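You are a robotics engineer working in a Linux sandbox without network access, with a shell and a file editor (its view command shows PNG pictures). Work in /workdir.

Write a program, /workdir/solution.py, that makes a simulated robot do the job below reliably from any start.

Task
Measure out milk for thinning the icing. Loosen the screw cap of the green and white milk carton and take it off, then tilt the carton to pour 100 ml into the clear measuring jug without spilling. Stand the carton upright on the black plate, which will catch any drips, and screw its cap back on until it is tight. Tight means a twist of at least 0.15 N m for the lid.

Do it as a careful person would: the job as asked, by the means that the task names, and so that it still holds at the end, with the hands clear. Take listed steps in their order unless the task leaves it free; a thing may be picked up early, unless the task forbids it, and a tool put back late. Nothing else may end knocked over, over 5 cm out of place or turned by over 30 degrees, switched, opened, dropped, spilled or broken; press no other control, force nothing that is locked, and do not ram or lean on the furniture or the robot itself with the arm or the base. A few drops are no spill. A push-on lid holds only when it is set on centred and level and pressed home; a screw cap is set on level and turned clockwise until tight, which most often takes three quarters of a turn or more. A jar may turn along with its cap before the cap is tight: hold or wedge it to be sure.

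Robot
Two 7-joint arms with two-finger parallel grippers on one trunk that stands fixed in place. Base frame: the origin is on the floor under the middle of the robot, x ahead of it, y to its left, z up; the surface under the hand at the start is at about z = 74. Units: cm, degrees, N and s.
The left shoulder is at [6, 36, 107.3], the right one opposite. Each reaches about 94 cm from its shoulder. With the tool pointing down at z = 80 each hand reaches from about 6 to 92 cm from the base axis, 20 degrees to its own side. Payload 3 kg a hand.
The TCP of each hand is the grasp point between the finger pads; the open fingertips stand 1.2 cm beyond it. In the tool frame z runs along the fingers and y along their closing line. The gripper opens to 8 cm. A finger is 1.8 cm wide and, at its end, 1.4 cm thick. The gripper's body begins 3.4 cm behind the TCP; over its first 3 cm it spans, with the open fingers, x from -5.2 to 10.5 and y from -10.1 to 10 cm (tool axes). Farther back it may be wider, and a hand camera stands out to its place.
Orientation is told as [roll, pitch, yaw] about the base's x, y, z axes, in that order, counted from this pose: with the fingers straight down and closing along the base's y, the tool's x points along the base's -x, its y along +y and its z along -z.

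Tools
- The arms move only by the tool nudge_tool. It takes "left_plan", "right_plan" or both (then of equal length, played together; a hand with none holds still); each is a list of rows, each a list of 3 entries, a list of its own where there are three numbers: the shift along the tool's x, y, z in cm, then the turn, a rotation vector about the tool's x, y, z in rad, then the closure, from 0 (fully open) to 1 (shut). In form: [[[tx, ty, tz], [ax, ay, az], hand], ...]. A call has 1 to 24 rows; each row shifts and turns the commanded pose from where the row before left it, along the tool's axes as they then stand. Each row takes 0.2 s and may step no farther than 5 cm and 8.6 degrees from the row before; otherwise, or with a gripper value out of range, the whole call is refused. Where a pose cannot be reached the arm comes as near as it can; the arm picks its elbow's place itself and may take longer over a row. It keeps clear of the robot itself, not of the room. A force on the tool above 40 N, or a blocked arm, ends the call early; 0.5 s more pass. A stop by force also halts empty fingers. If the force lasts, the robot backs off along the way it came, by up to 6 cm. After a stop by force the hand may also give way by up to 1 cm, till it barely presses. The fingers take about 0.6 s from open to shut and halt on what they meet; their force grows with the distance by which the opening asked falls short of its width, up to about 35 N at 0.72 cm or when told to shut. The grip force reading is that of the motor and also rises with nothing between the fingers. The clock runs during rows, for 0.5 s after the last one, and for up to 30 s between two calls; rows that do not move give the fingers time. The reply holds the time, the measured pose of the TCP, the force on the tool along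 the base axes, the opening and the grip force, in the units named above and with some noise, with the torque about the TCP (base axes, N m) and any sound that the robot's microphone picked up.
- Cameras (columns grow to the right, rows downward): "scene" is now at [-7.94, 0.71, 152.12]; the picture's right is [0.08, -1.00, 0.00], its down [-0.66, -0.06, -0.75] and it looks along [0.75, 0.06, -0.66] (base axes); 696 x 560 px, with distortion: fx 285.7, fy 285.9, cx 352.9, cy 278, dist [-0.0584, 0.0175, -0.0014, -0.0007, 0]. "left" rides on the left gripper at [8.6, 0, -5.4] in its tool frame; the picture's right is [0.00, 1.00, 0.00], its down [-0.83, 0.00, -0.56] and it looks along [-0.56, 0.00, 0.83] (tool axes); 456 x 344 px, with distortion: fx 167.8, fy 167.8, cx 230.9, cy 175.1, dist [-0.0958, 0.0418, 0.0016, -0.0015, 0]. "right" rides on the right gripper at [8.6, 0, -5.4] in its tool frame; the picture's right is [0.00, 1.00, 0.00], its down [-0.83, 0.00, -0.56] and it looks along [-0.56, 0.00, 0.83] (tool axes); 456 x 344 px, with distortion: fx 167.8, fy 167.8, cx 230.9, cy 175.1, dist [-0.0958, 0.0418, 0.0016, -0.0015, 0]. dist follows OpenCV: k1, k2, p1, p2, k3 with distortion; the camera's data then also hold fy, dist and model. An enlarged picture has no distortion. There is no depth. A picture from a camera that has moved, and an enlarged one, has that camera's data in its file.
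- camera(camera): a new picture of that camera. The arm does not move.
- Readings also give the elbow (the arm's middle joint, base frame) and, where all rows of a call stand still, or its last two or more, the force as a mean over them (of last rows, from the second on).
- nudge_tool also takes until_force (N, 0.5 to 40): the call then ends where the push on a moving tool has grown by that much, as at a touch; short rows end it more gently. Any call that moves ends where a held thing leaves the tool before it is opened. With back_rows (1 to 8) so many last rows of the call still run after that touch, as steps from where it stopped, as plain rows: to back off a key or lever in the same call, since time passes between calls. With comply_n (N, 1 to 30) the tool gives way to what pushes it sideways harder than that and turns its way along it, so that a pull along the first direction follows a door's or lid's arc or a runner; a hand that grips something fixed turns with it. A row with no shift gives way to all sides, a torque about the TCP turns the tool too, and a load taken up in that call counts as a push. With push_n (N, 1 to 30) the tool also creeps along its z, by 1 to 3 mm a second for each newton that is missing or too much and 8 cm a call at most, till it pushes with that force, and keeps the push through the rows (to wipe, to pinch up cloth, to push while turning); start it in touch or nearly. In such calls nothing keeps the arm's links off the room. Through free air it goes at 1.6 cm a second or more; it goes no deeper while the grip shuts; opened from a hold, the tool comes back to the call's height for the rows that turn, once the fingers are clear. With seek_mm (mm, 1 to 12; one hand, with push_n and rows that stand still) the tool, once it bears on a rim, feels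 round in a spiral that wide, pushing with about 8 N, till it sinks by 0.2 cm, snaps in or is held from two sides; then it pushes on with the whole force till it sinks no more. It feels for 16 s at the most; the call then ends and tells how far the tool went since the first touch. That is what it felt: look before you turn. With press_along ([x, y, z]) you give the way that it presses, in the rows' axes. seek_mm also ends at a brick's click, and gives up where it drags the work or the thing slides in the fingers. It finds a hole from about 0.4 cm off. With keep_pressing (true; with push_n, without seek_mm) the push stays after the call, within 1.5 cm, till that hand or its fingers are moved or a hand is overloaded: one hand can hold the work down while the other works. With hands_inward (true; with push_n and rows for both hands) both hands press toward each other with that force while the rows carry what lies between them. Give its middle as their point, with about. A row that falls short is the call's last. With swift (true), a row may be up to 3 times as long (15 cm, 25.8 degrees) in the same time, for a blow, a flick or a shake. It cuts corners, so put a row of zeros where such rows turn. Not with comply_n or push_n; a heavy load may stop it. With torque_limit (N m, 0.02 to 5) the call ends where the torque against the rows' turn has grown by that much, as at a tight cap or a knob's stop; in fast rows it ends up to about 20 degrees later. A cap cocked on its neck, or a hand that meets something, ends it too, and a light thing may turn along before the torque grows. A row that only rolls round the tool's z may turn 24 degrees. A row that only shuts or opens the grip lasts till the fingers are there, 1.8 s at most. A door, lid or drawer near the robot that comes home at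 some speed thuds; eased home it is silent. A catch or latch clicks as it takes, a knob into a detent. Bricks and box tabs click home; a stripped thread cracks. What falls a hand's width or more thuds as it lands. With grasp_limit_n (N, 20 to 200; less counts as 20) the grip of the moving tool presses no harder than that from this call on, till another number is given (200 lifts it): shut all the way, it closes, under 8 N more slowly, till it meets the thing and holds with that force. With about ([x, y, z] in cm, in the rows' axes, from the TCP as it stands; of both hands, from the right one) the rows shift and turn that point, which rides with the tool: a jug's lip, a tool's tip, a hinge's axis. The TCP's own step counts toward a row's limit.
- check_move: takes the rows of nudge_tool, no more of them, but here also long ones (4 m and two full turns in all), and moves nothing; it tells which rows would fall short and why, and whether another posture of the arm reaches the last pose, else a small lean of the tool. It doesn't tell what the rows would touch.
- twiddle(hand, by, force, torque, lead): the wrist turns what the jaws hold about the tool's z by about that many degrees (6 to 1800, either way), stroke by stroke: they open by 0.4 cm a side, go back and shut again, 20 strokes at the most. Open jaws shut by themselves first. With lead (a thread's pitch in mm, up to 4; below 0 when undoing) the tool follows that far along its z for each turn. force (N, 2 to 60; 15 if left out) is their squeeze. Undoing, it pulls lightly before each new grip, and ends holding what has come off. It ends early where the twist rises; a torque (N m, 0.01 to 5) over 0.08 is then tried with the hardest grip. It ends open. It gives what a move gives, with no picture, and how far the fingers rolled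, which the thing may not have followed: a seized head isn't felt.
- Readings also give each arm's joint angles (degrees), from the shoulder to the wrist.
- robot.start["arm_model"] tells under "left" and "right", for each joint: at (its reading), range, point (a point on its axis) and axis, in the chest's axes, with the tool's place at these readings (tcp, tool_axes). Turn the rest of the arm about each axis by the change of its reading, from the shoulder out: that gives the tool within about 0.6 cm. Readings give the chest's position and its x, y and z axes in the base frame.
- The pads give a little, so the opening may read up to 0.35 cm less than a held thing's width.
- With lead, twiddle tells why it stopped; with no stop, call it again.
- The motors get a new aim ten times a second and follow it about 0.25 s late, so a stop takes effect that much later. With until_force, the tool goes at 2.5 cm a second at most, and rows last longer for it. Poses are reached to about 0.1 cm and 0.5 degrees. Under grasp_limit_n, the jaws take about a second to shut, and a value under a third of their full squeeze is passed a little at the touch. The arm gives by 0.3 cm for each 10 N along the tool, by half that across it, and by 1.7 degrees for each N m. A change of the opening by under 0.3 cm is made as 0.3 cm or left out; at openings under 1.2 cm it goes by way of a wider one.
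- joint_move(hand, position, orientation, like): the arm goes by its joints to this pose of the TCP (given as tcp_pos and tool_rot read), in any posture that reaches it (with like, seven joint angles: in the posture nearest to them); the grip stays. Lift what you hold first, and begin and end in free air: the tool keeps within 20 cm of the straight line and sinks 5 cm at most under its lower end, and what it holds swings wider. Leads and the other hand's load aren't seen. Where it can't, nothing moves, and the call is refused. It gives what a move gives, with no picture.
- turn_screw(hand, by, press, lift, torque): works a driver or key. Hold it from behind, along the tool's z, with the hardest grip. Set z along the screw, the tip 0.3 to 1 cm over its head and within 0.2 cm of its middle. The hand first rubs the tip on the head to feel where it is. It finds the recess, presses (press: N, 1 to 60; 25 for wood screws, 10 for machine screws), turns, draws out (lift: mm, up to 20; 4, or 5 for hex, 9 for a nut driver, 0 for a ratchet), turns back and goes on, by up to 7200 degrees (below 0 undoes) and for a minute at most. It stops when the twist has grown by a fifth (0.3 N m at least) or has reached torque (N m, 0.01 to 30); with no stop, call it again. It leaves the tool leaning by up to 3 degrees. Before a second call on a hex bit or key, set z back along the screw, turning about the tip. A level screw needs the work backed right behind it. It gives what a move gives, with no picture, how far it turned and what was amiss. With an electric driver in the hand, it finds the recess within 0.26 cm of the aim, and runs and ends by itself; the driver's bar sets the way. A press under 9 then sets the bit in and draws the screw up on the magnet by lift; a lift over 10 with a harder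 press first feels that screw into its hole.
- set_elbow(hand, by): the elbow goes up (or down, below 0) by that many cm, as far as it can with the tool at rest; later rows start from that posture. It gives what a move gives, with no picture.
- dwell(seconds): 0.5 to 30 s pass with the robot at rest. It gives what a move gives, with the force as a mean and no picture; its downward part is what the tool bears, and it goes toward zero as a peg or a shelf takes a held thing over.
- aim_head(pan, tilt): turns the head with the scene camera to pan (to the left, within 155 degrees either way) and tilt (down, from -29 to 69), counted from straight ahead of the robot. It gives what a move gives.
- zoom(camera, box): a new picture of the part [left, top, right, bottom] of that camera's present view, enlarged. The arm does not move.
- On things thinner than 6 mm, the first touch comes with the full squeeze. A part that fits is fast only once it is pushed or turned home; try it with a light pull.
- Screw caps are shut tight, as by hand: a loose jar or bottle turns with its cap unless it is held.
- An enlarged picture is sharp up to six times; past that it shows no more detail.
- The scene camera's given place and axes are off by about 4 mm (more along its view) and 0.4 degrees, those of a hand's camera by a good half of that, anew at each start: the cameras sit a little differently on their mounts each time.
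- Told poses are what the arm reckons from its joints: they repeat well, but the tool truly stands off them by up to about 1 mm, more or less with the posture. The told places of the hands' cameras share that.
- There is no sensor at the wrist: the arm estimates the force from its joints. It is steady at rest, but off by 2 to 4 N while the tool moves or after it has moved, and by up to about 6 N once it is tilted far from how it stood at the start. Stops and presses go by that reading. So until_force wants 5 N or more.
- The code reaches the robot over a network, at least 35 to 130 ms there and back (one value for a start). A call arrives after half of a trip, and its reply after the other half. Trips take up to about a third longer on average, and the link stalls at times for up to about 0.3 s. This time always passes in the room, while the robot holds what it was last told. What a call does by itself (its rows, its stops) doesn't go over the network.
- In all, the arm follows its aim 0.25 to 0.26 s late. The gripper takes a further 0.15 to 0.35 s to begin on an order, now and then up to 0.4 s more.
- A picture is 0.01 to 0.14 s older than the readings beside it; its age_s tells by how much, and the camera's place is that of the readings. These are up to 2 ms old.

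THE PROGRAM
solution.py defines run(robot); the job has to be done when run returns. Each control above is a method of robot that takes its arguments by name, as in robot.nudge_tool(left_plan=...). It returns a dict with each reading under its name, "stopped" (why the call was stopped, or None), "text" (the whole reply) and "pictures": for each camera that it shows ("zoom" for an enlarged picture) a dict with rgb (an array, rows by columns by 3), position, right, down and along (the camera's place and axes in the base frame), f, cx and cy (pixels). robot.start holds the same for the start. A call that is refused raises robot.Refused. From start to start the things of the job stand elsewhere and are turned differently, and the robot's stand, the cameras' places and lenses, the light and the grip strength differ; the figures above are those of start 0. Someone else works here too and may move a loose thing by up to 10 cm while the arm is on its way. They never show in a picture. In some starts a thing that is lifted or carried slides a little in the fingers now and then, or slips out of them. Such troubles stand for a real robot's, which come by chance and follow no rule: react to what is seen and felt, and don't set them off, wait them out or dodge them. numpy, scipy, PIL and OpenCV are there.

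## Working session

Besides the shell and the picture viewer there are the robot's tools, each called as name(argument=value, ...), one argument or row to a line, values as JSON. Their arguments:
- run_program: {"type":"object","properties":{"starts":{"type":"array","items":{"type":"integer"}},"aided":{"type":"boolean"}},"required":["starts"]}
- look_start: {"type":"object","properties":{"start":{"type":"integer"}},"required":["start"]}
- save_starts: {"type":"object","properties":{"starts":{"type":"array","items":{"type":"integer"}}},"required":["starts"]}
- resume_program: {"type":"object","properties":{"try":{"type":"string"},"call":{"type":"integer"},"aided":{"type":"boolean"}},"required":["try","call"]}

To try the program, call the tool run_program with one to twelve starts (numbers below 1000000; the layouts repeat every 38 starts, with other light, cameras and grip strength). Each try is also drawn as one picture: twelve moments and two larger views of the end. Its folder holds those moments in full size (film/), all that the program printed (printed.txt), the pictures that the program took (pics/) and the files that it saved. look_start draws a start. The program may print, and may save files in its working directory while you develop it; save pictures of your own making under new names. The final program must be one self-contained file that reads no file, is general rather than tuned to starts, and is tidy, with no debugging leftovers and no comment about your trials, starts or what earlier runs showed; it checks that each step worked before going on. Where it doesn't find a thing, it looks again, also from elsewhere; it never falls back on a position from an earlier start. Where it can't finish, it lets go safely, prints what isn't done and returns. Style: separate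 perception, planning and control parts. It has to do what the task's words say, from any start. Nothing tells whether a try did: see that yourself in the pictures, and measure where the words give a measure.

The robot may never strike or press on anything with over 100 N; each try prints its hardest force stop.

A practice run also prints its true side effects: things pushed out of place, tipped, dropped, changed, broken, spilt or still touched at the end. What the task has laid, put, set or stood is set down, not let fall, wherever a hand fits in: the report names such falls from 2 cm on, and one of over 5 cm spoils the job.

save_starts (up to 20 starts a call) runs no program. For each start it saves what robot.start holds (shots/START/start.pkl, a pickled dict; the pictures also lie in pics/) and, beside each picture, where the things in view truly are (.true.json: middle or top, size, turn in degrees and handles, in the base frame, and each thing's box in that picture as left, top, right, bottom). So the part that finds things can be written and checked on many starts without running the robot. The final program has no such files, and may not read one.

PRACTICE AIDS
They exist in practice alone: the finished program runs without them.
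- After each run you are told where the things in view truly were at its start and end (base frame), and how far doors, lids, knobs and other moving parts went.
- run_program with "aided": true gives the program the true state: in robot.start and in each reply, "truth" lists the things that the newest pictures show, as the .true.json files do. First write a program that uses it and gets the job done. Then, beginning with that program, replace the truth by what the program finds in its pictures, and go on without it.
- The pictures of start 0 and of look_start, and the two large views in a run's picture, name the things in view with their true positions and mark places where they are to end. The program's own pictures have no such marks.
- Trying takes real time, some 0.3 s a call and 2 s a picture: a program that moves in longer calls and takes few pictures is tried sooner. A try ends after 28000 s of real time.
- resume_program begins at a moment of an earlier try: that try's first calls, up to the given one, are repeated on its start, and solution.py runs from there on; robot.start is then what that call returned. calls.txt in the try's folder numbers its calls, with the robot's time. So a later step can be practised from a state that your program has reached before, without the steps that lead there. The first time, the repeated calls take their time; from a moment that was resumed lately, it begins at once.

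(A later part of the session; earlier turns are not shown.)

```bash
cd /workdir; cat src/c_plan.py
```

```text
# ==================================================================== PLANNING
GRIP_HEIGHT = 8.5           # of the right hand's grasp above the carton's foot
HIGH_GRIP = 20.3            # the same, for a grasp over the jug's rim
GRIP_SHORT = 0.45           # the grasp point stays this far short of the carton's axis
STAND_OFF = 9.0             # the right hand comes down this far from the grasp
READY_Z = 114.0             # at this height the level hand clears everything
CARRY_GAP = 4.5             # under the carton's foot while it is carried
WAIT_GAP = 3.0              # the carton waits this far from where its tilt begins
LOOK_GAP = 6.0              # the left hand looks at the cap or the neck from this far above
LOOKOUT_Z = 122.0           # of the left camera while it looks at the jug or the plate
GAUGE_HEIGHT = 10.5         # of the left camera above the table while it reads the level
GAUGE_TILT = 45.0           # no milk flows up to this tilt
MAX_TILT = 97.0
SAFE_GAP = 1.0              # least planned distance from any thing
ARM_GAP = 3.0               # least planned distance between the arms
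ELBOW_OPEN = 36.0           # the elbow's angle near which the arm is stretched out

# Tilt, the lip's distance short of the jug's axis, the lip's height above the table.
POUR_TRACK = np.array([(0, 20.0, 27.8), (20, 13.5, 27.0), (30, 10.0, 26.0), (40, 6.0, 24.8), (50, 2.5, 23.7),
                       (55, 1.2, 23.2), (60, 0.0, 22.9), (65, -1.2, 22.6), (70, -1.5, 21.7), (75, -1.5, 20.9),
                       (80, -1.5, 20.0), (85, -1.5, 19.3), (90, -1.5, 18.7), (100, -1.0, 18.4)])
POUR_ASIDE = 0.8            # the lip stays this far to the hand's side of the jug's axis

HAND_POINTS = np.vstack([box_surface((-2.4, -10.1, -10.0), (2.4, 10.1, -3.4), 1.7),
                         box_surface((-3.2, -5.0, -10.0), (3.2, 5.0, -5.0), 3.4),
                         box_surface((7.0, -1.6, -7.6), (10.6, 1.6, -3.4), 2.2),
                         box_surface((-0.9, -5.6, -3.4), (0.9, 5.6, 1.2), 2.3)])
CARTON_POINTS = box_surface((-CARTON_HALF, -CARTON_HALF, 0), (CARTON_HALF, CARTON_HALF, CARTON_TOP), 1.4)
HAND_BALLS = np.array([(0, y, -6.7, 4.3) for y in (-7, -3.5, 0, 3.5, 7)] + [(8.8, 0, -5.5, 2.8), (0, 0, -1, 3.0)])


def level_hand(heading):
    """Fingers level and along the heading, camera on top."""
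    ahead = towards(heading)
    return np.c_[Z, np.cross(ahead, Z), ahead]


def down_hand(yaw):
    return turn(Z, yaw) @ FINGERS_DOWN


def grasp_pose(foot, heading, height, back=0.0):
    return pose(foot + height * Z - (GRIP_SHORT + back) * towards(heading), level_hand(heading))


def hold_at(height):
    """The carton's pose in the right hand's axes; the carton's own x runs along the fingers."""
    return np.linalg.inv(grasp_pose(np.zeros(3), 0.0, height))


def raised_to(matrix, z):
    return pose(at_height(place_of(matrix), z), matrix[:3, :3])


def standing_pose(foot, heading, hold):
    """The right hand's pose that has the carton upright at foot."""
    return pose(foot, turn(Z, heading)) @ np.linalg.inv(hold)


def pouring_pose(jug, heading, side, hold, tilt, short, height):
    """The right hand's pose that has the carton tilted toward the jug, from its left (side 1) or right (-1)."""
    ahead = towards(heading)
    lip = jug.foot + short * towards(heading + 90 * side) - POUR_ASIDE * ahead + height * Z
    rotation = turn(ahead, side * tilt) @ level_hand(heading)
    return pose(lip - rotation @ carry(hold, (0, -side * LIP_RADIUS, LIP_HEIGHT)), rotation)


@dataclass
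class PourTrack:
    """Where the lip goes as the carton tilts: rows as in POUR_TRACK."""
    heading: float
    side: int
    rows: np.ndarray
    detour: float           # how far it strays from the usual track where milk may flow

    @classmethod
    def around(cls, jug, heading, side, hold):
        """The usual track, drawn back or raised where the hand or the carton would come near the jug."""
        body = np.vstack([HAND_POINTS, carry(hold, CARTON_POINTS)])
        rows, detour = [], 0.0
        for tilt, short, height in POUR_TRACK:
            weight = np.interp(tilt, (50, 70), (0.3, 1.5))
            changes = itertools.product((0, 0.7, 1.5, 2.5, 4), (0, 0.6, 1.2, 2, 3))
            for back, up in sorted(changes, key=lambda change: weight * change[0] + change[1]):
                hand = pouring_pose(jug, heading, side, hold, tilt, short + back, height + up)
                if jug.distance(carry(hand, body)).min() >= SAFE_GAP + 0.3:
                    break
            else:
                return None
            rows.append((tilt, short + back, height + up))
            if 60 < tilt <= 90:
                detour = max(detour, weight * back + up)
        return cls(heading, side, np.array(rows), detour)

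    def pose_at(self, jug, hold, tilt):
        short, height = (np.interp(tilt, self.rows[:, 0], self.rows[:, i]) for i in (1, 2))
        return pouring_pose(jug, self.heading, self.side, hold, tilt, short, height)


def carton_holds(tilt):
    """How much milk stays in the carton at this tilt."""
    width = 2 * CARTON_HALF - 0.1
    behind_lip = np.linspace(LIP_HEIGHT - CARTON_TOP, LIP_HEIGHT, 200)
    depth = np.clip(width / 2 - LIP_RADIUS + behind_lip / np.tan(np.radians(tilt)), 0, width)
    return float(depth.mean() * width * CARTON_TOP)


def tilt_to_pour(tilt, ml):
    """The tilt at which the carton holds so much less than at this one."""
    tilts = np.arange(MAX_TILT, GAUGE_TILT - 10, -0.5)
    return float(np.interp(carton_holds(tilt) - ml, [carton_holds(t) for t in tilts], tilts))


def viewing_pose(eye, target, raised=8.0):
    """A hand's pose with its camera at eye and the target that many degrees from the
    picture's middle, on the side away from the fingers."""
    sight = target - eye
    rise = np.degrees(np.arctan2(sight[2], np.hypot(sight[0], sight[1])))
    rotation = turn(Z, heading_of(sight)) @ turn(Y, CAMERA_LEAN - 90 - rise - raised) @ FINGERS_DOWN
    return pose(eye - rotation @ CAMERA_PLACE, rotation)


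LEFT_PARK = pose((33.0, 50.0, 120.0), down_hand(0.0))
SURVEY_POSES = {"left": viewing_pose(np.array([42.0, 26.0, 124.0]), np.array([63.0, -2.0, 80.0]), 14.0),
                "right": viewing_pose(np.array([42.0, -34.0, 124.0]), np.array([64.0, -22.0, 80.0]), 14.0)}


class Arm:
    """Kinematics and a coarse shape of one arm."""

    def __init__(self, start, hand):
        model, chest = start["arm_model"][hand], np.array(start["chest position"])
        self.home = np.array(model["at"])
        self.low, self.high = np.array(model["range"]).T
        self.low[3] = ELBOW_OPEN
        self.points = np.array(model["point"]) + chest
        self.axes = unit(np.array(model["axis"]))
        axes = Rotation.from_matrix(np.array(model["tool_axes"]).T).as_matrix()
        self.tool = pose(np.array(model["tcp"]) + chest, axes)
        self.shoulder = self.points[0]

    def forward(self, joints):
        """The tool's pose, and a point and the direction of each joint's axis."""
        rotation, shift = np.eye(3), np.zeros(3)
        points, axes = np.empty((7, 3)), np.empty((7, 3))
        for i in range(7):
            points[i], axes[i] = rotation @ self.points[i] + shift, rotation @ self.axes[i]
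            step = turn(axes[i], joints[i] - self.home[i])
            rotation, shift = step @ rotation, step @ (shift - points[i]) + points[i]
        return pose(shift, rotation) @ self.tool, points, axes

    def solve(self, goal, joints, rounds=12):
        """The joint angles for a pose, by the least motion from joints; None if there are none."""
        joints = np.array(joints, float)
        for _ in range(rounds):
            tool, points, axes = self.forward(joints)
            error = np.r_[(place_of(goal) - place_of(tool)) / 30, rotation_vector(goal[:3, :3] @ tool[:3, :3].T)]
            if np.linalg.norm(error) < 3e-3:
                return joints
            jacobian = np.vstack([np.cross(axes, place_of(tool) - points).T / 30, axes.T])
            change = jacobian.T @ np.linalg.solve(jacobian @ jacobian.T + 1e-3 * np.eye(6), error)
            joints = np.clip(joints + np.degrees(change) * min(1, 0.4 / np.abs(change).max()), self.low, self.high)
        return None

    def freedom(self, joints):
        """Degrees left to the nearest joint limit."""
        return float(np.minimum(joints - self.low, self.high - joints).min())

    def follow(self, joints, route):
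        """The postures along a route of poses; None where a joint comes near its limit."""
        postures, last = [np.array(joints, float)], self.forward(joints)[0]
        least = min(4.0, self.freedom(postures[0]) - 0.5)
        for goal in route:
            for step in between(last, goal, 4.0, 10.0):
                postures.append(self.solve(step, postures[-1]))
                if postures[-1] is None or self.freedom(postures[-1]) < least:
                    return None
            last = goal
        return postures

    def shape(self, joints, hold=None, fine=False):
        """Balls (x, y, z, radius) that cover the links, the hand and a held carton."""
        tool, points, axes = self.forward(joints)
        wrist, across, fingers = points[4], axes[5], tool[:3, 2]
        forearm = axes[4] * np.sign(axes[4] @ (wrist - points[3]))
        centres = [points[2], points[3], wrist]
        centres += [wrist - back * forearm for back in (22, 29, 36)]
        centres += [wrist - back * forearm + 7 * across for back in (0, 6, 12, 17)]
        centres += [points[6] - back * fingers for back in (4, 8, 12.5)]
        balls = [np.c_[centres, [7.5, 7.5, 5.5] + [6.5] * 3 + [5.7] * 4 + [5.2] * 3]]
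        parts = [(tool, HAND_POINTS if fine else HAND_BALLS)]
        if hold is not None:
            parts.append((tool @ hold, CARTON_POINTS if fine else CARTON_BALLS))
        for frame, part in parts:
            balls.append(np.c_[carry(frame, part[:, :3]), np.zeros(len(part)) if fine else part[:, 3]])
        return np.vstack(balls)

    def sweep(self, postures, hold=None, fine=False):
        return np.vstack([self.shape(joints, hold, fine) for joints in postures])


def gap_to(things, balls):
    return min(float((thing.distance(balls[:, :3]) - balls[:, 3]).min()) for thing in things)


def gap_between(balls, others):
    spans = np.linalg.norm(balls[:, None, :3] - others[None, :, :3], axis=-1)
    return float((spans - balls[:, None, 3] - others[None, :, 3]).min())


def headroom(balls):
    return float((balls[:, 2] - balls[:, 3]).min()) - TABLE


@dataclass
class Grasp:
    heading: float
    height: float
    ready: np.ndarray       # the posture above the place where the hand comes down
    holding: np.ndarray     # the posture at the grasp
    merit: float


@dataclass
class Carry:
    heading: float
    route: list
    postures: list
    merit: float


@dataclass
class Pour:
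    track: PourTrack
    route: list             # to the place where the carton waits beside the jug
    waiting: np.ndarray     # the posture there
    tilting: list           # the postures from the tilt at which the level must be in view
    merit: float


class Planner:
    """Chooses grasps and routes that are within reach and clear of the things."""

    def __init__(self, start):
        self.left, self.right = Arm(start, "left"), Arm(start, "right")
        self.parked_joints = self.left.solve(LEFT_PARK, (-20, -25, 0, 130, 0, 75, -20), 40)
        self.parked = self.left.shape(self.parked_joints)

    def comfort(self, postures, gap):
        """Room to the joint limits and to the things, each counted up to what is ample."""
        return min(min(self.right.freedom(joints) for joints in postures), 20.0) / 8 + min(gap, 3.0)

    def left_bearing(self, spot):
        return heading_of(spot - self.left.shoulder)

    def over_cap(self, foot):
        """The left arm's posture over the cap of a carton at foot; None if it can't work there."""
        bearing, joints = self.left_bearing(foot), None
        for height in (CAP_TOP + LOOK_GAP, CAP_TOP):
            seed = (-bearing, 20, 0, 90, 0, 60, -45) if joints is None else joints
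            joints = self.left.solve(pose(foot + height * Z, down_hand(bearing - 45)), seed, 40)
            if joints is None or self.left.freedom(joints) < 3:
                return None
        return joints

    def arms_apart(self, foot, right_joints):
        left_joints = self.over_cap(foot)
        if left_joints is None:
            return -np.inf
        return gap_between(self.left.shape(left_joints), self.right.shape(right_joints))

    def grasps(self, carton, things, height):
        """The side grasps of the standing carton that can be made, the best first."""
        bearing, found = heading_of(carton.foot - self.right.shoulder), []
        for heading in carton.yaw + np.arange(0, 360, 90):
            aside = wrap(heading - bearing)
            if abs(aside) > 135:
                continue
            goal, back = (grasp_pose(carton.foot, heading, height, b) for b in (0.0, STAND_OFF))
            bent = 180 - max(30, abs(aside))
            for swivel, wrist in itertools.product((-50, -30, -10, 15), (-bent, bent, 0)):
                holding = self.right.solve(goal, (bearing - 0.7 * swivel, 40, swivel, 120, wrist, 60, 0), 40)
                postures = None if holding is None else self.right.follow(holding, [back, raised_to(back, READY_Z)])
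                if postures is None:
                    continue
                balls = self.right.sweep(postures, fine=True)
                gap = gap_to(things, balls)
                apart = gap_between(self.right.sweep(postures[::3]), self.parked)
                if gap >= SAFE_GAP and headroom(balls) > 2.5 and apart >= ARM_GAP:
                    merit = self.comfort(postures, gap) - abs(swivel + 20) / 60
                    found.append(Grasp(wrap(heading), height, postures[-1], holding, merit))
        return sorted(found, key=lambda grasp: -grasp.merit)

    def transfer(self, joints, hold, goal, things):
        """The lowest clear way to take the upright carton to the hand's pose goal: route, postures, gap."""
        start = self.right.forward(joints)[0]
        needed = min(SAFE_GAP + 0.5, gap_to(things, self.right.shape(joints, hold, True)) - 0.2)
        for under, drawn_in in itertools.product((CARRY_GAP, JUG_HEIGHT + 3.0), (0.0, 8.0, -8.0, 16.0, 24.0)):
            ends = [shifted(end, max(0.0, TABLE + under - place_of(end @ hold)[2]) * Z) for end in (start, goal)]
            middle = blend(*ends, 0.5)
            middle = shifted(middle, drawn_in * towards(heading_of(self.right.shoulder - place_of(middle))))
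            route = [ends[0], middle, ends[1], goal]
            postures = self.right.follow(joints, route)
            if postures is None and drawn_in == 0:
                return None
            if postures is not None:
                gap = gap_to(things, self.right.sweep(postures[1:], hold, fine=True))
                if gap >= needed:
                    return route, postures, gap
        return None

    def pours(self, joints, hold, jug):
        """The ways to bring the carton beside the jug and tilt it there, the best first."""
        bearing, found = heading_of(jug.foot - self.right.shoulder), []
        for side, heading in itertools.product((1, -1), bearing + np.arange(-110, -10, 8)):
            track = PourTrack.around(jug, heading, side, hold)
            if track is None:
                continue
            tilts = [track.pose_at(jug, hold, tilt) for tilt in np.arange(0, 96, 5)]
            way = self.transfer(joints, hold, shifted(tilts[0], WAIT_GAP * towards(heading + 90 * side)), [jug])
            postures = way and self.right.follow(way[1][-1], tilts)
            if not postures:
                continue
            gap = gap_to([jug], self.right.sweep(postures, hold, fine=True))
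            if gap >= SAFE_GAP - 0.2:
                merit = self.comfort(way[1] + postures, 2 * gap) - len(way[1]) / 30 - track.detour
                tilting = [q for q in postures if self.right.forward(q)[0][2, 0] < np.cos(np.radians(GAUGE_TILT - 1))]
                found.append(Pour(track, way[0], way[1][-1], tilting, merit))
        return sorted(found, key=lambda pour: -pour.merit)

    def left_way(self, left_joints, route, right_balls):
        """How far the left arm stays from the right one along a route, and from its joint limits."""
        postures = self.left.follow(left_joints, route)
        if postures is None:
            return -np.inf, 0.0
        apart = gap_between(self.left.sweep(postures[:0:-2]), right_balls)
        return apart, min(self.left.freedom(joints) for joints in postures)

    def gauge_route(self, left_joints, jug, plate, pour, hold):
        """The left hand's way to a place from where it sees the jug's base while milk may flow."""
        waiting = self.right.shape(pour.waiting, hold)
        moving = np.vstack([waiting, self.right.sweep(pour.tilting[::3], hold)])
        skin = self.right.sweep(pour.tilting[::2], hold, fine=True)
        skin = skin[skin[:, 2] - skin[:, 3] < TABLE + GAUGE_HEIGHT + 2]
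        level, best = jug.foot + 2.2 * Z, (-np.inf, None)
        for direction, distance in itertools.product(np.arange(50, 150, 8), (38.0, 44.0, 50.0)):
            eye = jug.foot + distance * towards(direction) + GAUGE_HEIGHT * Z
            seen = ring(level, JUG_FOOT_RADIUS, heading_of(eye - level) + np.array([90, 135, 180, 225, 270]))
            sight = (seen + np.linspace(0, 0.8, 17)[:, None, None] * (eye - seen)).reshape(-1, 3)
            view = gap_between(np.c_[sight, np.zeros(len(sight))], skin)
            low_sight = np.linspace(ring(jug.foot, JUG_FOOT_RADIUS, heading_of(eye - level)), eye, 20)
            if eye[0] < 30 or view < 1.0 or plate.distance(low_sight).min() < 0.3:
                continue
            goal = viewing_pose(eye, level)
            route = [raised_to(goal, READY_Z), goal]
            apart, freedom = self.left_way(left_joints, route, moving)
            if apart >= ARM_GAP:
                merit = min(view, 2.5) + min(apart, 8) / 3 + min(freedom, 20) / 8 - distance / 8
                best = max(best, (merit, route), key=lambda option: option[0])
        return best[1]

    def pour_with_gauge(self, joints, hold, jug, plate):
        """The best pour whose level the left camera can read, and the left hand's way for that."""
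        for pour in self.pours(joints, hold, jug)[:8]:
            route = self.gauge_route(self.parked_joints, jug, plate, pour, hold)
            if route is not None:
                return pour, route
        return None, None

    def lookouts(self, left_joints, targets, right_balls):
        """Ways for the left hand to high places from where it sees the targets, the best first."""
        centre, found = targets.mean(0), []
        inward = heading_of(self.left.shoulder - centre)
        start = self.left.forward(left_joints)[0]
        for distance, aside in itertools.product((14.0, 26.0, 38.0, 50.0, 62.0), (-70, -45, -20, 0, 25)):
            eye = at_height(centre, LOOKOUT_Z) + distance * towards(inward + aside)
            route = [raised_to(start, max(start[2, 3], READY_Z)), viewing_pose(eye, centre, 12.0)]
            apart, freedom = self.left_way(left_joints, route, right_balls)
            if apart >= ARM_GAP:
                seen = 1 - hidden(eye, targets, right_balls).mean()
                found.append((10 * seen - distance / 12 + min(apart, 8) / 5 + min(freedom, 20) / 10, route))
        return [route for _, route in sorted(found, key=lambda option: -option[0])]

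    def set_downs(self, joints, hold, foot, things, asides):
        """The ways to stand the held carton at foot and withdraw the hand, the best first."""
        bearing, found = heading_of(foot - self.right.shoulder), []
        for heading in bearing + asides:
            goal = standing_pose(foot, heading, hold)
            way = self.transfer(joints, hold, goal, things)
            back = shifted(goal, -STAND_OFF * towards(heading))
            leaving = way and self.right.follow(way[1][-1], [back, raised_to(back, READY_Z)])
            if not leaving:
                continue
            balls = self.right.sweep(leaving, fine=True)
            gap = min(way[2], gap_to(things, balls))
            if gap >= SAFE_GAP and headroom(balls) > 2.5:
                merit = self.comfort(way[1] + leaving, gap) - abs(wrap(heading - bearing + 40)) / 60
                found.append(Carry(heading, way[0], way[1], merit))
        return sorted(found, key=lambda way: -way.merit)

    def onto_plate(self, joints, hold, plate, jug):
        """The way to stand the carton on the plate, as near its middle as the arms reach."""
        inward = towards(heading_of(self.right.shoulder - plate.foot))
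        for offset in (0.0, 1.2, 1.8, 2.4, 3.0):
            foot = plate.foot + offset * inward + PLATE_FLOOR * Z
            for way in self.set_downs(joints, hold, foot, [jug], np.r_[-100:-30:8, -28:-4:4]):
                if self.arms_apart(foot, way.postures[-1]) >= ARM_GAP:
                    return way
        return None

    def onto_free_spot(self, joints, hold, jug, plate, bare):
        """The way to stand the carton on bare table nearby, where both hands can work on it."""
        now = place_of(self.right.forward(joints)[0] @ hold)
        spots = np.array([(x, y, TABLE) for x in np.arange(44, 72, 2.0) for y in np.arange(-22, 22, 2.0)])
        spots = spots[(jug.distance(spots + 8 * Z) > 12) & (plate.distance(spots + Z) > 5.5)]
        spots = spots[np.linalg.norm((spots - self.left.shoulder)[:, :2], axis=1) < 70]
        under = np.vstack([ring(0, radius, np.arange(0, 360, 30)) for radius in (0, 3, 6)])
        spots = [spot for spot in spots if bare(spot + under).all()]
        for spot in sorted(spots, key=lambda spot: np.linalg.norm(spot - now))[:40:3]:
            for way in self.set_downs(joints, hold, spot, [jug, plate], np.r_[-70:-10:10, 20:110:10]):
                if self.working_grasps(Carton(spot, way.heading), jug, plate):
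                    return way
        return None

    def working_grasps(self, carton, jug, plate):
        """The low grasps with the wrist turned over, as pouring needs, that let the left hand at the cap."""
        return [grasp for grasp in self.grasps(carton, [jug, plate], GRIP_HEIGHT)
                if grasp.holding[4] < -20 and self.arms_apart(carton.foot, grasp.holding) >= ARM_GAP]

    def choose_grasp(self, carton, jug, plate):
        """A grasp for the whole job and True; else one to shift the carton first and False."""
        hold, best = hold_at(GRIP_HEIGHT), (-np.inf, None)
        for grasp in self.working_grasps(carton, jug, plate)[:4]:
            pour = self.pour_with_gauge(grasp.holding, hold, jug, plate)[0]
            if pour is not None and self.onto_plate(pour.waiting, hold, plate, jug) is not None:
                best = max(best, (pour.merit + grasp.merit / 2, grasp), key=lambda option: option[0])
                if pour.track.detour == 0:
                    break
        if best[1] is not None:
            return best[1], True
        for height in (GRIP_HEIGHT, HIGH_GRIP):
            for grasp in self.grasps(carton, [jug, plate], height):
                return grasp, False
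        return None, False

    def swing_gap(self, start, end, things):
        """How far the right arm stays from the things when it goes by its joints."""
        return gap_to(things, self.right.sweep(np.linspace(start, end, 12)))
```

```bash
cd /workdir; cat src/d_act.py; cat dev/stubs.py dev/dbg.py dev/build.sh
```

```text
# ===================================================================== CONTROL
FREE_AIR = (4.0, 7.0)       # cm and degrees for each row of 0.2 s
CAREFUL = (2.0, 4.0)
CREEP = (0.8, 2.0)
SLIDE_LIMIT = 1.3           # a carton that has slid farther in the fingers is gripped anew
CAP_TORQUE = 0.3            # N m, twice what counts as tight
THREAD_PITCH = 3.0          # mm


class Slipped(Exception):
    """The carton no longer sits in the fingers as the plan needs it."""


class Rig:
    """The robot's controls, in terms of poses in the base frame."""

    def __init__(self, robot):
        self.robot, self.state = robot, dict(robot.start)
        self.closure = {"left": 0.0, "right": 0.0}
        self.cameras = {name: View(picture) for name, picture in robot.start["pictures"].items()}
        self.mounts = {hand: np.linalg.inv(self.tool(hand)) @ pose(self.cameras[hand].eye, self.cameras[hand].axes)
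                       for hand in self.closure}

    def call(self, name, **arguments):
        reply = getattr(self.robot, name)(**arguments)
        self.state.update(reply)
        return reply

    def tool(self, hand):
        rotation = Rotation.from_euler("xyz", self.state[hand + "_tool_rot"], degrees=True).as_matrix()
        return pose(self.state[hand + "_tcp_pos"], rotation @ FINGERS_DOWN)

    def joints(self, hand):
        return np.array(self.state[hand + "_joint angles"], float)

    def opening(self, hand):
        return float(self.state[hand + "_opening"])

    def play(self, hand, poses, **options):
        """One call with a row for each pose; tells why it stopped early, if it did."""
        last, rows = self.tool(hand), []
        for goal in poses:
            step = np.linalg.inv(last) @ goal
            rows.append([place_of(step).tolist(), rotation_vector(step[:3, :3]).tolist(), self.closure[hand]])
            last = goal
        return self.call("nudge_tool", **{hand + "_plan": rows}, **options)["stopped"]

    def legs(self, hand, route, pace, rows=20):
        """The route cut into calls of evenly long rows, each eased in and out."""
        knots, marks = [self.tool(hand), *route], [0.0]
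        for start, end in zip(knots, knots[1:]):
            distance, angle = separation(start, end)
            marks.append(marks[-1] + max(distance / pace[0], angle / pace[1], 1e-3))
        bounds = np.linspace(0, marks[-1], 1 + int(np.ceil(marks[-1] / rows)))
        for begin, end in zip(bounds, bounds[1:]):
            count = int(np.ceil(end - begin))
            speeds = np.r_[0.3, 0.7, np.ones(count - 2), 0.7, 0.3] if count > 2 else np.r_[0.5, np.ones(count - 1), 0.5]
            places = np.interp(begin + (end - begin) * np.cumsum(speeds) / speeds.sum(), marks, np.arange(len(knots)))
            spans = np.minimum(places.astype(int), len(route) - 1)
            yield [blend(knots[i], knots[i + 1], place - i) for i, place in zip(spans, places)]

    def travel(self, hand, route, pace=FREE_AIR, **options):
        """Moves through the poses; tells why it stopped early, if it did."""
        for leg in self.legs(hand, route, pace):
            stop = self.play(hand, leg, **options)
            if stop:
                return stop
            distance, angle = separation(self.tool(hand), leg[-1])
            if distance > 0.8 or angle > 3:
                return f"it fell {distance:.1f} cm and {angle:.0f} degrees short"
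        return None

    def move(self, hand, route, pace=FREE_AIR):
        stop = self.travel(hand, route, pace)
        if stop:
            raise Trouble(f"the {hand} arm did not get through: {stop}")

    def grip(self, hand, closure):
        self.closure[hand] = closure
        self.call("nudge_tool", **{hand + "_plan": [[[0, 0, 0], [0, 0, 0], closure]] * 3})
        return self.opening(hand)

    def swing(self, hand, goal, posture):
        angles = roll_pitch_yaw(goal[:3, :3] @ FINGERS_DOWN)
        stop = self.call("joint_move", hand=hand, position=place_of(goal).tolist(), orientation=angles,
                         like=np.asarray(posture).tolist())["stopped"]
        if stop:
            raise Trouble(f"the {hand} arm did not get through: {stop}")

    def wait(self, seconds):
        self.call("dwell", seconds=seconds)

    def picture(self, camera, blocked=None):
        self.cameras[camera] = View(self.call("camera", camera=camera)["pictures"][camera], blocked)
        return self.cameras[camera]

    def close_up(self, camera, points, blocked=None):
        """An enlarged picture of the part of the view that holds the points."""
        view = copy.copy(self.cameras[camera])
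        if camera in self.mounts:
            mount = self.tool(camera) @ self.mounts[camera]
            view.eye, view.axes = place_of(mount), mount[:3, :3]
        pixels = np.clip(view.project(points), 0, view.size)
        half = view.size * np.clip((np.ptp(pixels, axis=0) / view.size).max(), 1 / 6, 1) / 2
        middle = np.clip((pixels.min(0) + pixels.max(0)) / 2, half, view.size - half)
        box = [int(round(edge)) for edge in (*(middle - half), *(middle + half))]
        return View(self.call("zoom", camera=camera, box=box)["pictures"]["zoom"], blocked)


def around(centre, radius, low, high):
    """Points that span an upright cylinder."""
    return np.vstack([ring(centre + height * Z, radius, np.arange(0, 360, 30)) for height in (low, high)])


class Job:
    def __init__(self, robot):
        self.rig, self.planner = Rig(robot), Planner(robot.start)
        self.carton = self.jug = self.plate = self.bare = None
        self.hold = self.watch = None       # while the right hand has the carton
        self.track, self.tilt = None, 0.0   # while it is tilted
        self.onset = GAUGE_TILT             # the greatest tilt so far
        self.cap = None                     # while the left hand has the cap
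        self.gauge, self.poured = None, 0.0
        self.to_do = ["take the cap off", "pour 100 ml", "stand the carton on the plate", "screw the cap on tight"]

    def run(self):
        self.survey()
        self.take_carton()
        for step in (self.uncap, self.pour, self.stand_on_plate, self.recap):
            self.despite_slips(step)
            self.to_do.pop(0)
        self.withdraw()
        self.inspect()

    def despite_slips(self, step):
        for _ in range(6):
            try:
                return step()
            except Slipped:
                self.bring_upright()
                self.park_left()
                self.shift_carton()
                self.take_carton()
        raise Trouble("the carton keeps slipping")

    # ---------------------------------------------------------------- looking
    def right_balls(self):
        return self.planner.right.shape(self.rig.joints("right"), self.hold)

    def obstacles(self, camera):
        """Balls for all that may stand between a camera and the table."""
        balls = [self.planner.left.shape(self.rig.joints("left"))] if camera != "left" else []
        balls += [self.right_balls()] if camera != "right" else []
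        if camera != "scene":
            side = self.rig.opening(camera) / 2 + 0.7
            fingers = np.array([(0, y, z) for y in (-side, side) for z in (0.4, -1.2, -2.8)] + [(0, 0, 0.6)])
            fingers = fingers if self.rig.closure[camera] else fingers[:-1]
            balls.append(np.c_[carry(self.rig.tool(camera), fingers), np.full(len(fingers), 1.7)])
        return np.vstack(balls)

    def close_up(self, camera, points):
        return self.rig.close_up(camera, points, self.obstacles(camera))

    def survey(self):
        """Finds the carton, the jug and the plate, looking from other places if need be."""
        (x0, x1), (y0, y1) = WORK_AREA
        area = np.array(list(itertools.product((x0, x1), (y0, y1), (TABLE, TABLE + CAP_TOP))))
        self.rig.call("aim_head", pan=-8.0, tilt=45.0)
        for shift in ((0, 0, 0), (9, 5, 4), (-4, -8, 6)):
            for hand, goal in SURVEY_POSES.items():
                start = self.rig.tool(hand)
                self.rig.move(hand, [raised_to(start, max(start[2, 3], READY_Z)), shifted(goal, shift)])
            self.rig.picture("scene")
            views = [self.close_up("scene", area)]
            views += [self.rig.picture(hand, self.obstacles(hand)) for hand in SURVEY_POSES]
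            carton = find_carton(views)
            if carton is None:
                continue
            for view in views:
                view.blocked = np.vstack([view.blocked, carton.balls()])
            plate, jug = find_plate(views), find_jug(views)
            if plate is None or jug is None:
                continue
            details = [self.close_up(camera, around(jug.foot, HANDLE_REACH + 2, 0, JUG_HEIGHT))
                       for camera in ("scene", "left", "right")]
            for view in details:
                view.blocked = np.vstack([view.blocked, carton.balls()])
            jug = fit_jug(details, jug)
            if jug is not None:
                self.carton, self.jug, self.plate, self.bare = carton, jug, plate, bare_table(views, carton)
                return
        raise Trouble("the carton, the jug and the plate were not all found")

    def look_again(self, thing, radius, height, find, fit):
        """Where the jug or the plate stands now, as the left camera sees it from above."""
        outline = around(thing.foot, radius, 0, height)
        for route in self.planner.lookouts(self.rig.joints("left"), outline, self.right_balls())[:3]:
            self.rig.move("left", route)
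            wide = self.close_up("left", around(thing.foot, radius + 12, 0, height))
            found = find([wide], thing.foot)
            if found is not None:
                found = fit([self.close_up("left", around(found.foot, radius + 2, 0, height))], found)
            if found is not None:
                return found
        raise Trouble(f"the {type(thing).__name__.lower()} was not found again")

    def look_at_jug(self):
        self.jug = self.look_again(self.jug, HANDLE_REACH, JUG_HEIGHT, find_jug, fit_jug)

    def look_at_plate(self):
        self.plate = self.look_again(self.plate, PLATE_RADIUS, PLATE_RIM, find_plate, fit_plate)

    def park_left(self):
        start = self.rig.tool("left")
        self.rig.move("left", [raised_to(start, max(start[2, 3], READY_Z))])
        self.spin_left(-20.0)
        self.rig.move("left", [LEFT_PARK])

    def spin_left(self, wrist):
        """Turns the left hand about its fingers till its last joint reads wrist."""
        start, by = self.rig.tool("left"), wrist - self.rig.joints("left")[6]
        if abs(by) > 45:
            self.rig.move("left", [start @ pose(np.zeros(3), turn(Z, -by * part)) for part in (0.5, 1)])

    # ------------------------------------------------------------- the carton
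    def take_carton(self):
        """Ends with a low grasp of the standing carton from which the rest of the job can be done."""
        self.park_left()
        for _ in range(8):
            grasp, final = self.planner.choose_grasp(self.carton, self.jug, self.plate)
            if grasp is None:
                raise Trouble("no grasp of the carton is in reach")
            if not self.grasp_carton(grasp):
                continue
            if final:
                return
            self.shift_carton()
        raise Trouble("the carton could not be gripped")

    def grasp_carton(self, grasp):
        """False, with the hand up and clear, if the carton wasn't where the plan had it."""
        rig, planned = self.rig, self.carton
        ready = raised_to(grasp_pose(planned.foot, grasp.heading, grasp.height, STAND_OFF), READY_Z)
        if np.abs(rig.joints("right") - grasp.ready).max() < 12:
            rig.move("right", [ready])
        else:
            clear = self.planner.swing_gap(rig.joints("right"), grasp.ready, [planned, self.jug]) > 4
            if not clear:
                rig.move("right", [shifted(rig.tool("right"), 8 * Z)])
            rig.swing("right", ready if clear else shifted(ready, 10 * Z), grasp.ready)
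            rig.move("right", [ready])
        self.look_at_carton()
        turned = wrap(self.carton.yaw - grasp.heading, 90)
        if np.linalg.norm(self.carton.foot - planned.foot) > 1.2 or abs(turned) > 6:
            return False
        heading, foot = grasp.heading + turned, self.carton.foot
        rig.move("right", [raised_to(grasp_pose(foot, heading, grasp.height, STAND_OFF), READY_Z)])
        for back in (STAND_OFF, 5.5):
            stop = rig.travel("right", [grasp_pose(foot, heading, grasp.height, back)], CAREFUL)
            face = rig.picture("right")
            foot = None if stop else fit_face(face, foot, heading)
            if foot is None:
                return self.back_off()
        stop = rig.travel("right", [grasp_pose(foot, heading, grasp.height)], CREEP, until_force=8.0)
        if stop or abs(rig.grip("right", 1.0) - 2 * CARTON_HALF) > 0.35:
            return self.back_off()
        self.carton = Carton(foot, heading)
        self.hold = np.linalg.inv(rig.tool("right")) @ pose(foot, turn(Z, heading))
        self.hold[1, 3] = 0.0
        self.watch = SlideWatch(face, rig.picture("right"), rig.tool("right"), self.hold)
        return True

    def look_at_carton(self):
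        """From above, with the right camera; by a new survey if it isn't in view there."""
        found = find_carton([self.rig.picture("right", self.obstacles("right"))], self.carton.foot)
        if found is not None:
            found = fit_carton([self.close_up("right", around(found.foot, 6.5, CARTON_TOP, CAP_TOP))], found)
        if found is None:
            self.rig.swing("right", SURVEY_POSES["right"], (0, -20, 0, 125, 0, 80, 0))
            self.survey()
            self.park_left()
        else:
            self.carton = found

    def back_off(self):
        """Opens the right hand and takes it back and up, away from the standing carton."""
        rig = self.rig
        rig.grip("right", 0.0)
        self.hold = self.watch = None
        tool = rig.tool("right")
        ahead = towards(heading_of(tool[:3, 2]))
        back = np.clip(STAND_OFF + GRIP_SHORT - (self.carton.foot - place_of(tool)) @ ahead, 0, STAND_OFF)
        clear = shifted(tool, -back * ahead)
        rig.move("right", [clear], CAREFUL)
        rig.move("right", [pose(at_height(place_of(clear), READY_Z), level_hand(heading_of(ahead)))])
        return False

    def check_hold(self, limit=SLIDE_LIMIT):
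        """Measures how the carton sits in the fingers now."""
        if abs(self.rig.opening("right") - 2 * CARTON_HALF) > 0.6:
            self.hold = self.watch = None
            raise Slipped
        hold = self.watch.measure(self.rig.picture("right"), self.rig.tool("right"))
        if hold is not None:
            self.hold = hold
        if limit is not None and (hold is None or self.watch.slide(hold) > limit):
            raise Slipped

    def carry_along(self, route, limit=SLIDE_LIMIT):
< truncated lines 310-336 >
...  way = self.planner.onto_free_spot(self.rig.joints("right"), self.hold, self.jug, self.plate, self.bare)
                if way is None:
                    raise Trouble("there is no free spot for the carton")
                foot = place_of(way.route[-1] @ self.hold)
                self.carry_along(way.route[:-1], None)
                self.set_down(foot, way.heading)
        except Slipped:
            pass
        if self.hold is None:
            self.carton = Carton(at_height(place_of(self.rig.tool("right")), TABLE), self.carton.yaw)
        self.back_off()

    # ---------------------------------------------------------------- the cap
    def find_neck(self, measure, height, wrists):
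        """The middle of the cap or the bare neck. It is seen from above with the hand turned
        two ways, which takes out the error in the camera's mount."""
        rig, foot = self.rig, self.carton.foot
        bearing = self.planner.left_bearing(foot)
        for _ in range(3):
            equations, readings = [], []
            for wrist in wrists:
                goal = pose(foot + (CAP_TOP + LOOK_GAP) * Z, down_hand(bearing + wrist))
                start = rig.tool("left")
                if np.linalg.norm((place_of(start) - foot)[:2]) > 3:
                    rig.move("left", [raised_to(start, max(start[2, 3], READY_Z)), raised_to(goal, READY_Z)])
                rig.move("left", [goal])
                seen = measure(rig.close_up("left", around(foot, 5.5, CARTON_TOP, CAP_TOP)), self.carton)
                if seen is None:
                    raise Trouble("the carton's neck was not seen")
                equations.append(np.c_[np.eye(2), rig.tool("left")[:2, :2]])
                readings.append(seen[:2])
            middle = np.linalg.lstsq(np.vstack(equations), np.concatenate(readings), rcond=None)[0][:2]
            moved, foot = np.linalg.norm(middle - foot[:2]), at_height(middle, foot[2])
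            self.carton = Carton(foot, self.carton.yaw)
            if moved < 1.0:
                return foot + height * Z
        raise Trouble("the carton's neck was not found")

    def uncap(self):
        rig = self.rig
        for _ in range(3):
            top = self.find_neck(cap_middle, CAP_TOP, (10, -90))
            rig.move("left", [pose(top + 0.1 * Z, rig.tool("left")[:3, :3])], CREEP)
            if abs(rig.grip("left", 1.0) - 2 * CAP_RADIUS) < 0.35:
                for _ in range(3):
                    if rig.call("twiddle", hand="left", by=-720.0, force=35.0, lead=-THREAD_PITCH)["stopped"]:
                        break
                held = abs(rig.opening("left") - 2 * CAP_RADIUS) < 0.3
                off_at = rig.tool("left")[2, 3] - self.carton.foot[2]
                if held and not rig.travel("left", [shifted(rig.tool("left"), LOOK_GAP * Z)], CREEP, until_force=8.0):
                    self.cap = CapInHand(self.cap_view(), rig.tool("left"), off_at)
                    if self.cap.seen:
                        self.spin_left(-20.0)
                        return
            rig.grip("left", 0.0)
            rig.move("left", [shifted(rig.tool("left"), LOOK_GAP * Z)], CREEP)
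            self.spin_left(-20.0)
        raise Trouble("the cap did not come off")

    def cap_view(self):
        return self.rig.close_up("left", carry(self.rig.tool("left"), around(np.zeros(3), 2.3, -0.8, 2.0)))

    def recap(self):
        rig = self.rig
        for _ in range(4):
            self.find_neck(neck_middle, LIP_HEIGHT, (-80, 20))
            offset = self.cap.offset(self.cap_view(), rig.tool("left"))
            rotation = rig.tool("left")[:3, :3]
            seat = pose(self.carton.foot + self.cap.off_at * Z - rotation @ offset, rotation)
            rig.move("left", [shifted(seat, 1.0 * Z)], CREEP)
            rig.move("left", [shifted(seat, 0.4 * Z)], CREEP)
            rig.play("left", [rig.tool("left")] * 12, push_n=6.0)
            for _ in range(3):
                if rig.call("twiddle", hand="left", by=540.0, force=15.0, lead=THREAD_PITCH, torque=CAP_TORQUE)["stopped"]:
                    break
            rig.closure["left"] = 0.0
            rig.grip("left", 0.0)
            rig.move("left", [shifted(rig.tool("left"), LOOK_GAP * Z)], CREEP)
            self.cap = None
            return

    # --------------------------------------------------------------- the pour
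    def pour(self):
        rig = self.rig
        self.look_at_jug()
        for _ in range(4):
            pour, gauge_route = self.planner.pour_with_gauge(rig.joints("right"), self.hold, self.jug, self.plate)
            if pour is None:
                raise Trouble("no way to pour is in reach")
            planned = self.jug
            self.park_left()
            self.carry_along(pour.route)
            self.look_at_jug()
            if np.linalg.norm(self.jug.foot - planned.foot) > 1.5 or abs(wrap(self.jug.handle - planned.handle)) > 15:
                continue
            self.park_left()
            rig.move("left", gauge_route)
            self.track = pour.track
            self.carry_along([self.track.pose_at(self.jug, self.hold, 0.0)])
            self.tilt_to(GAUGE_TILT, CAREFUL)
            self.gauge = LevelGauge(self.level_view(), self.jug)
            self.meter_out()
            self.bring_upright()
            return
        raise Trouble("the jug keeps being moved")

    def level_view(self):
        return self.rig.close_up("left", around(self.jug.foot, JUG_FOOT_RADIUS + 2.0, -0.5, 4.0))

    def tilt_to(self, tilt, pace, watched=True):
        """Follows the pouring track; on the way up, in stages with a look at the carton after each."""
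        while abs(tilt - self.tilt) > 1e-3:
            stage = self.tilt + np.clip(tilt - self.tilt, -60, 15)
            tilts = np.linspace(self.tilt, stage, 2 + int(abs(stage - self.tilt) / 3))[1:]
            self.rig.move("right", [self.track.pose_at(self.jug, self.hold, t) for t in tilts], pace)
            self.tilt = stage
            if watched:
                self.check_hold()

    def bring_upright(self):
        if self.track is not None and self.hold is not None:
            self.tilt_to(0.0, CAREFUL, watched=False)
            self.rig.move("right", [shifted(self.rig.tool("right"),
                                            WAIT_GAP * towards(self.track.heading + 90 * self.track.side))], CAREFUL)
        self.track, self.tilt = None, 0.0

    def meter_out(self):
        """Tilts in steps that each let out a known amount, and reads the level as it flows."""
        for _ in range(60):
            missing = TARGET_ML - self.poured
            if missing < 4:
                self.tilt_to(self.onset - 8, CAREFUL, watched=False)
                self.rig.wait(3.0)
                self.poured = self.gauge.read(self.level_view())
                if TARGET_ML - self.poured < 5:
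                    return
                continue
            if self.onset >= MAX_TILT:
                raise Trouble(f"the carton ran dry at {self.poured:.0f} ml")
            if self.tilt < self.onset:
                self.tilt_to(self.onset - 2, (1.0, 1.5), watched=False)
            self.onset = tilt_to_pour(self.onset, np.clip(0.6 * missing, 7, 33))
            self.tilt_to(self.onset, (0.6, np.interp(self.onset, (55, 72), (1.5, 0.4))))
            self.watch_level()
        raise Trouble(f"the pour ended at {self.poured:.0f} ml")

    def watch_level(self):
        """Reads the level until it has stopped rising or is nearly there."""
        readings = [self.poured]
        for _ in range(8):
            self.rig.wait(1.0)
            self.poured = self.gauge.read(self.level_view())
            readings.append(self.poured)
            if self.poured > TARGET_ML - 4 or (len(readings) > 2 and readings[-1] - readings[-3] < 3):
                return

    # ---------------------------------------------------------------- the end
    def stand_on_plate(self):
        rig = self.rig
        self.look_at_plate()
        for _ in range(4):
            way = self.planner.onto_plate(rig.joints("right"), self.hold, self.plate, self.jug)
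            if way is None:
                raise Trouble("the plate is out of reach")
            planned, foot = self.plate, place_of(way.route[-1] @ self.hold)
            self.park_left()
            self.carry_along(way.route[:-1])
            self.look_at_plate()
            if np.linalg.norm(self.plate.foot - planned.foot) < 1.0:
                self.set_down(foot, way.heading)
                if abs(rig.grip("right", 1.0) - 2 * CARTON_HALF) > 0.35:
                    raise Trouble("the carton does not stand between the fingers")
                return
        raise Trouble("the plate keeps being moved")

    def withdraw(self):
        self.park_left()
        self.back_off()

    def inspect(self):
        self.look_at_carton()

    def give_up(self):
        pass


def run(robot):
    job = Job(robot)
    try:
        job.run()
    except (Trouble, robot.Refused) as trouble:
        print(f"Not done: {', '.join(job.to_do)} ({trouble})")
        job.give_up()
VERBOSE=True
def find_carton(views,near=None): return true_carton()
def fit_carton(views,guess): return true_carton()
def find_jug(views,near=None): return true_jug()
def fit_jug(views,guess): return true_jug()
def find_plate(views,near=None): return true_plate()
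def fit_plate(views,guess): return true_plate()
def bare_table(views,carton): return lambda p:(p[:,0]>52)&(p[:,0]<70)
def fit_face(view,foot,heading):
    c=true_carton(); return c.foot if np.linalg.norm(c.foot-foot)<1 else None
def cap_middle(view,carton): return np.array(T('lid')['centre'])
def neck_middle(view,carton): return true_carton().foot
class SlideWatch:
    def __init__(s,face,view,tool,hold): s.first=hold.copy()
    def measure(s,view,tool):
        h=s.first.copy(); c=carry(np.linalg.inv(tool),T('milk carton')['centre']); h[0,3]=c[0]-11.65; return h
    def slide(s,hold): return abs(hold[0,3]-s.first[0,3])
class CapInHand:
    seen=True
    def __init__(s,view,tool,off_at): s.off_at=off_at
    def offset(s,view,tool):
        print('  cap in hand',carry(np.linalg.inv(tool),T('lid')['centre'])); return np.zeros(3)


# ===== development layer =====
import pickle, time as _time, traceback
np.set_printoptions(precision=2, suppress=True, linewidth=220)
LOG=[]; JOB=[None]
def _T():
    T={}
    for t in JOB[0].rig.state.get('truth',[]):
        if t['name']=='side plate' and t['size'][0]<19.5 or t['name']=='side plate' and t['centre'][1]>36: continue
        if t['name']=='lid' and t['size'][0]>4: continue
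        T[t['name']]=t
    return T
LAST={}
def T(name):
    LAST.update(_T()); return LAST[name]
def true_carton():
    c=T('milk carton'); return Carton(at_height(c['centre'],c['foot_top_z'][0]),c['yaw'])
def true_jug():
    j=T('measuring jug'); return Jug(at_height(j['centre'],74)-1.75*towards(j['yaw']),j['yaw'])
def true_plate(): return Plate(at_height(T('side plate')['centre'],74))
_call=Rig.call
def call(self,name,**kw):
    r=_call(self,name,**kw)
    if 'truth' in r: LAST.update(_T())
    if r.get('pictures'):
        fr=[f.name for f in traceback.extract_stack()]; fr=fr[fr.index('run')+1:] if 'run' in fr else fr
        j=JOB[0]
        LOG.append(dict(stack=fr,camera=kw.get('camera'),kind=name,truth=copy.deepcopy(LAST),t=self.state['time_s'],tools={h:self.tool(h) for h in self.closure},
            joints={h:self.joints(h) for h in self.closure},opening={h:self.opening(h) for h in self.closure},blocked=j.obstacles(kw.get('camera')),hold=j.hold,tilt=j.tilt,
            jug=j.jug and (j.jug.foot,j.jug.handle),carton=j.carton and (j.carton.foot,j.carton.yaw),plate=j.plate and j.plate.foot))
    elif name!='dwell':
        h=kw.get('hand') or ('left' if 'left_plan' in kw else 'right')
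        if name!='aim_head' and (VERBOSE or r['stopped'] or name!='nudge_tool'):
            ex=[l for l in r['text'].split('\n') if not l.startswith(('left_','right_','chest','head','time_s','left joints','right joints'))]
            print('   ',name,r['time_s'],h,r[h+'_tcp_pos'],'q',np.round(r[h+'_joint angles']).astype(int),'F',r.get(h+'_mean force',r[h+'_ft_force']),'M',r[h+'_moment'],'o',r[h+'_opening'],ex or '')
    return r
Rig.call=call
def _trace(cls,name,show=None):
    f=getattr(cls,name)
    def g(self,*a,**k):
        try: r=f(self,*a,**k)
        except Exception as e:
            if not getattr(e,'seen',0): print('!!',name,repr(e))
            e.seen=1; raise
        print('%6.1f'%JOB[0].rig.state['time_s'],name,show(self,a,r) if show else ''); return r
    setattr(cls,name,g)
def _tr(*names):
    o=[]
    for n in names:
        if n in LAST: t=LAST[n]; o.append('%s %s y%d t%d z%s'%(n[:4],t['centre'][:2],t['yaw'],t['tilt'],t['foot_top_z']))
    return ' TRUE '+'; '.join(o) if o else ''
_trace(Job,'survey',lambda s,a,r:'%s %s %s'%(s.carton,s.jug,s.plate)+_tr('milk carton','measuring jug','side plate'))
_trace(Job,'grasp_carton',lambda s,a,r:'%s h%d %.1f -> %s %s'%(s.carton,a[0].heading,a[0].height,r,s.rig.opening('right'))+_tr('milk carton'))
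_trace(Job,'look_at_carton',lambda s,a,r:'%s'%s.carton+_tr('milk carton'))
_trace(Job,'look_at_jug',lambda s,a,r:'%s'%s.jug+_tr('measuring jug'))
_trace(Job,'look_at_plate',lambda s,a,r:'%s'%s.plate+_tr('side plate'))
_trace(Job,'find_neck',lambda s,a,r:'%s'%r+_tr('milk carton','lid'))
_trace(Job,'uncap',lambda s,a,r:'off_at %.2f'%s.cap.off_at+_tr('milk carton','lid'))
_trace(Job,'set_down',lambda s,a,r:'%s'%s.carton+_tr('milk carton'))
_trace(Job,'shift_carton'); _trace(Job,'recap',lambda s,a,r:_tr('milk carton','lid'))
_trace(Job,'meter_out',lambda s,a,r:'%.1f ml at %.1f'%(s.poured,s.onset))
_trace(Job,'check_hold',lambda s,a,r:'foot %s pivot %.1f tilt %.1f F %s M %s'%(place_of(s.hold),np.degrees(np.arcsin(s.hold[2,2])),s.tilt,s.rig.state['right_ft_force'],s.rig.state['right_moment'])+_tr('milk carton'))
_trace(LevelGauge,'read',lambda s,a,r:'%.1f ml tilt %.2f Fz %s'%(r,JOB[0].tilt,JOB[0].rig.state['right_mean force'][2]))
_trace(Planner,'pour_with_gauge',lambda s,a,r:r[0] and 'side %d heading %d detour %.1f'%(r[0].track.side,r[0].track.heading,r[0].track.detour))
def run(robot):
    job=Job(robot); JOB[0]=job
    try: job.run(); print('DONE')
    except (Trouble, robot.Refused) as trouble:
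        print(f"Not done: {', '.join(job.to_do)} ({trouble})")
        try: job.give_up()
        except Exception: traceback.print_exc()
    except Exception: print(traceback.format_exc()[-900:])
    pickle.dump(dict(log=LOG,arm_model=robot.start['arm_model'],chest=robot.start['chest position']),open('log.pkl','wb'))
    print('.'*2100); print('END',job.to_do,'%.0f ml at %.1f'%(job.poured,job.onset),job.rig.state['time_s'])
#!/bin/bash
# build.sh [extra dev files...]; with no argument the clean program
cd /workdir; cat src/a_head.py src/b_see.py src/c_plan.py src/d_act.py > solution.py
for f in "$@"; do cat dev/$f.py >> solution.py; done
python3 -m py_compile solution.py && wc -l solution.py
```

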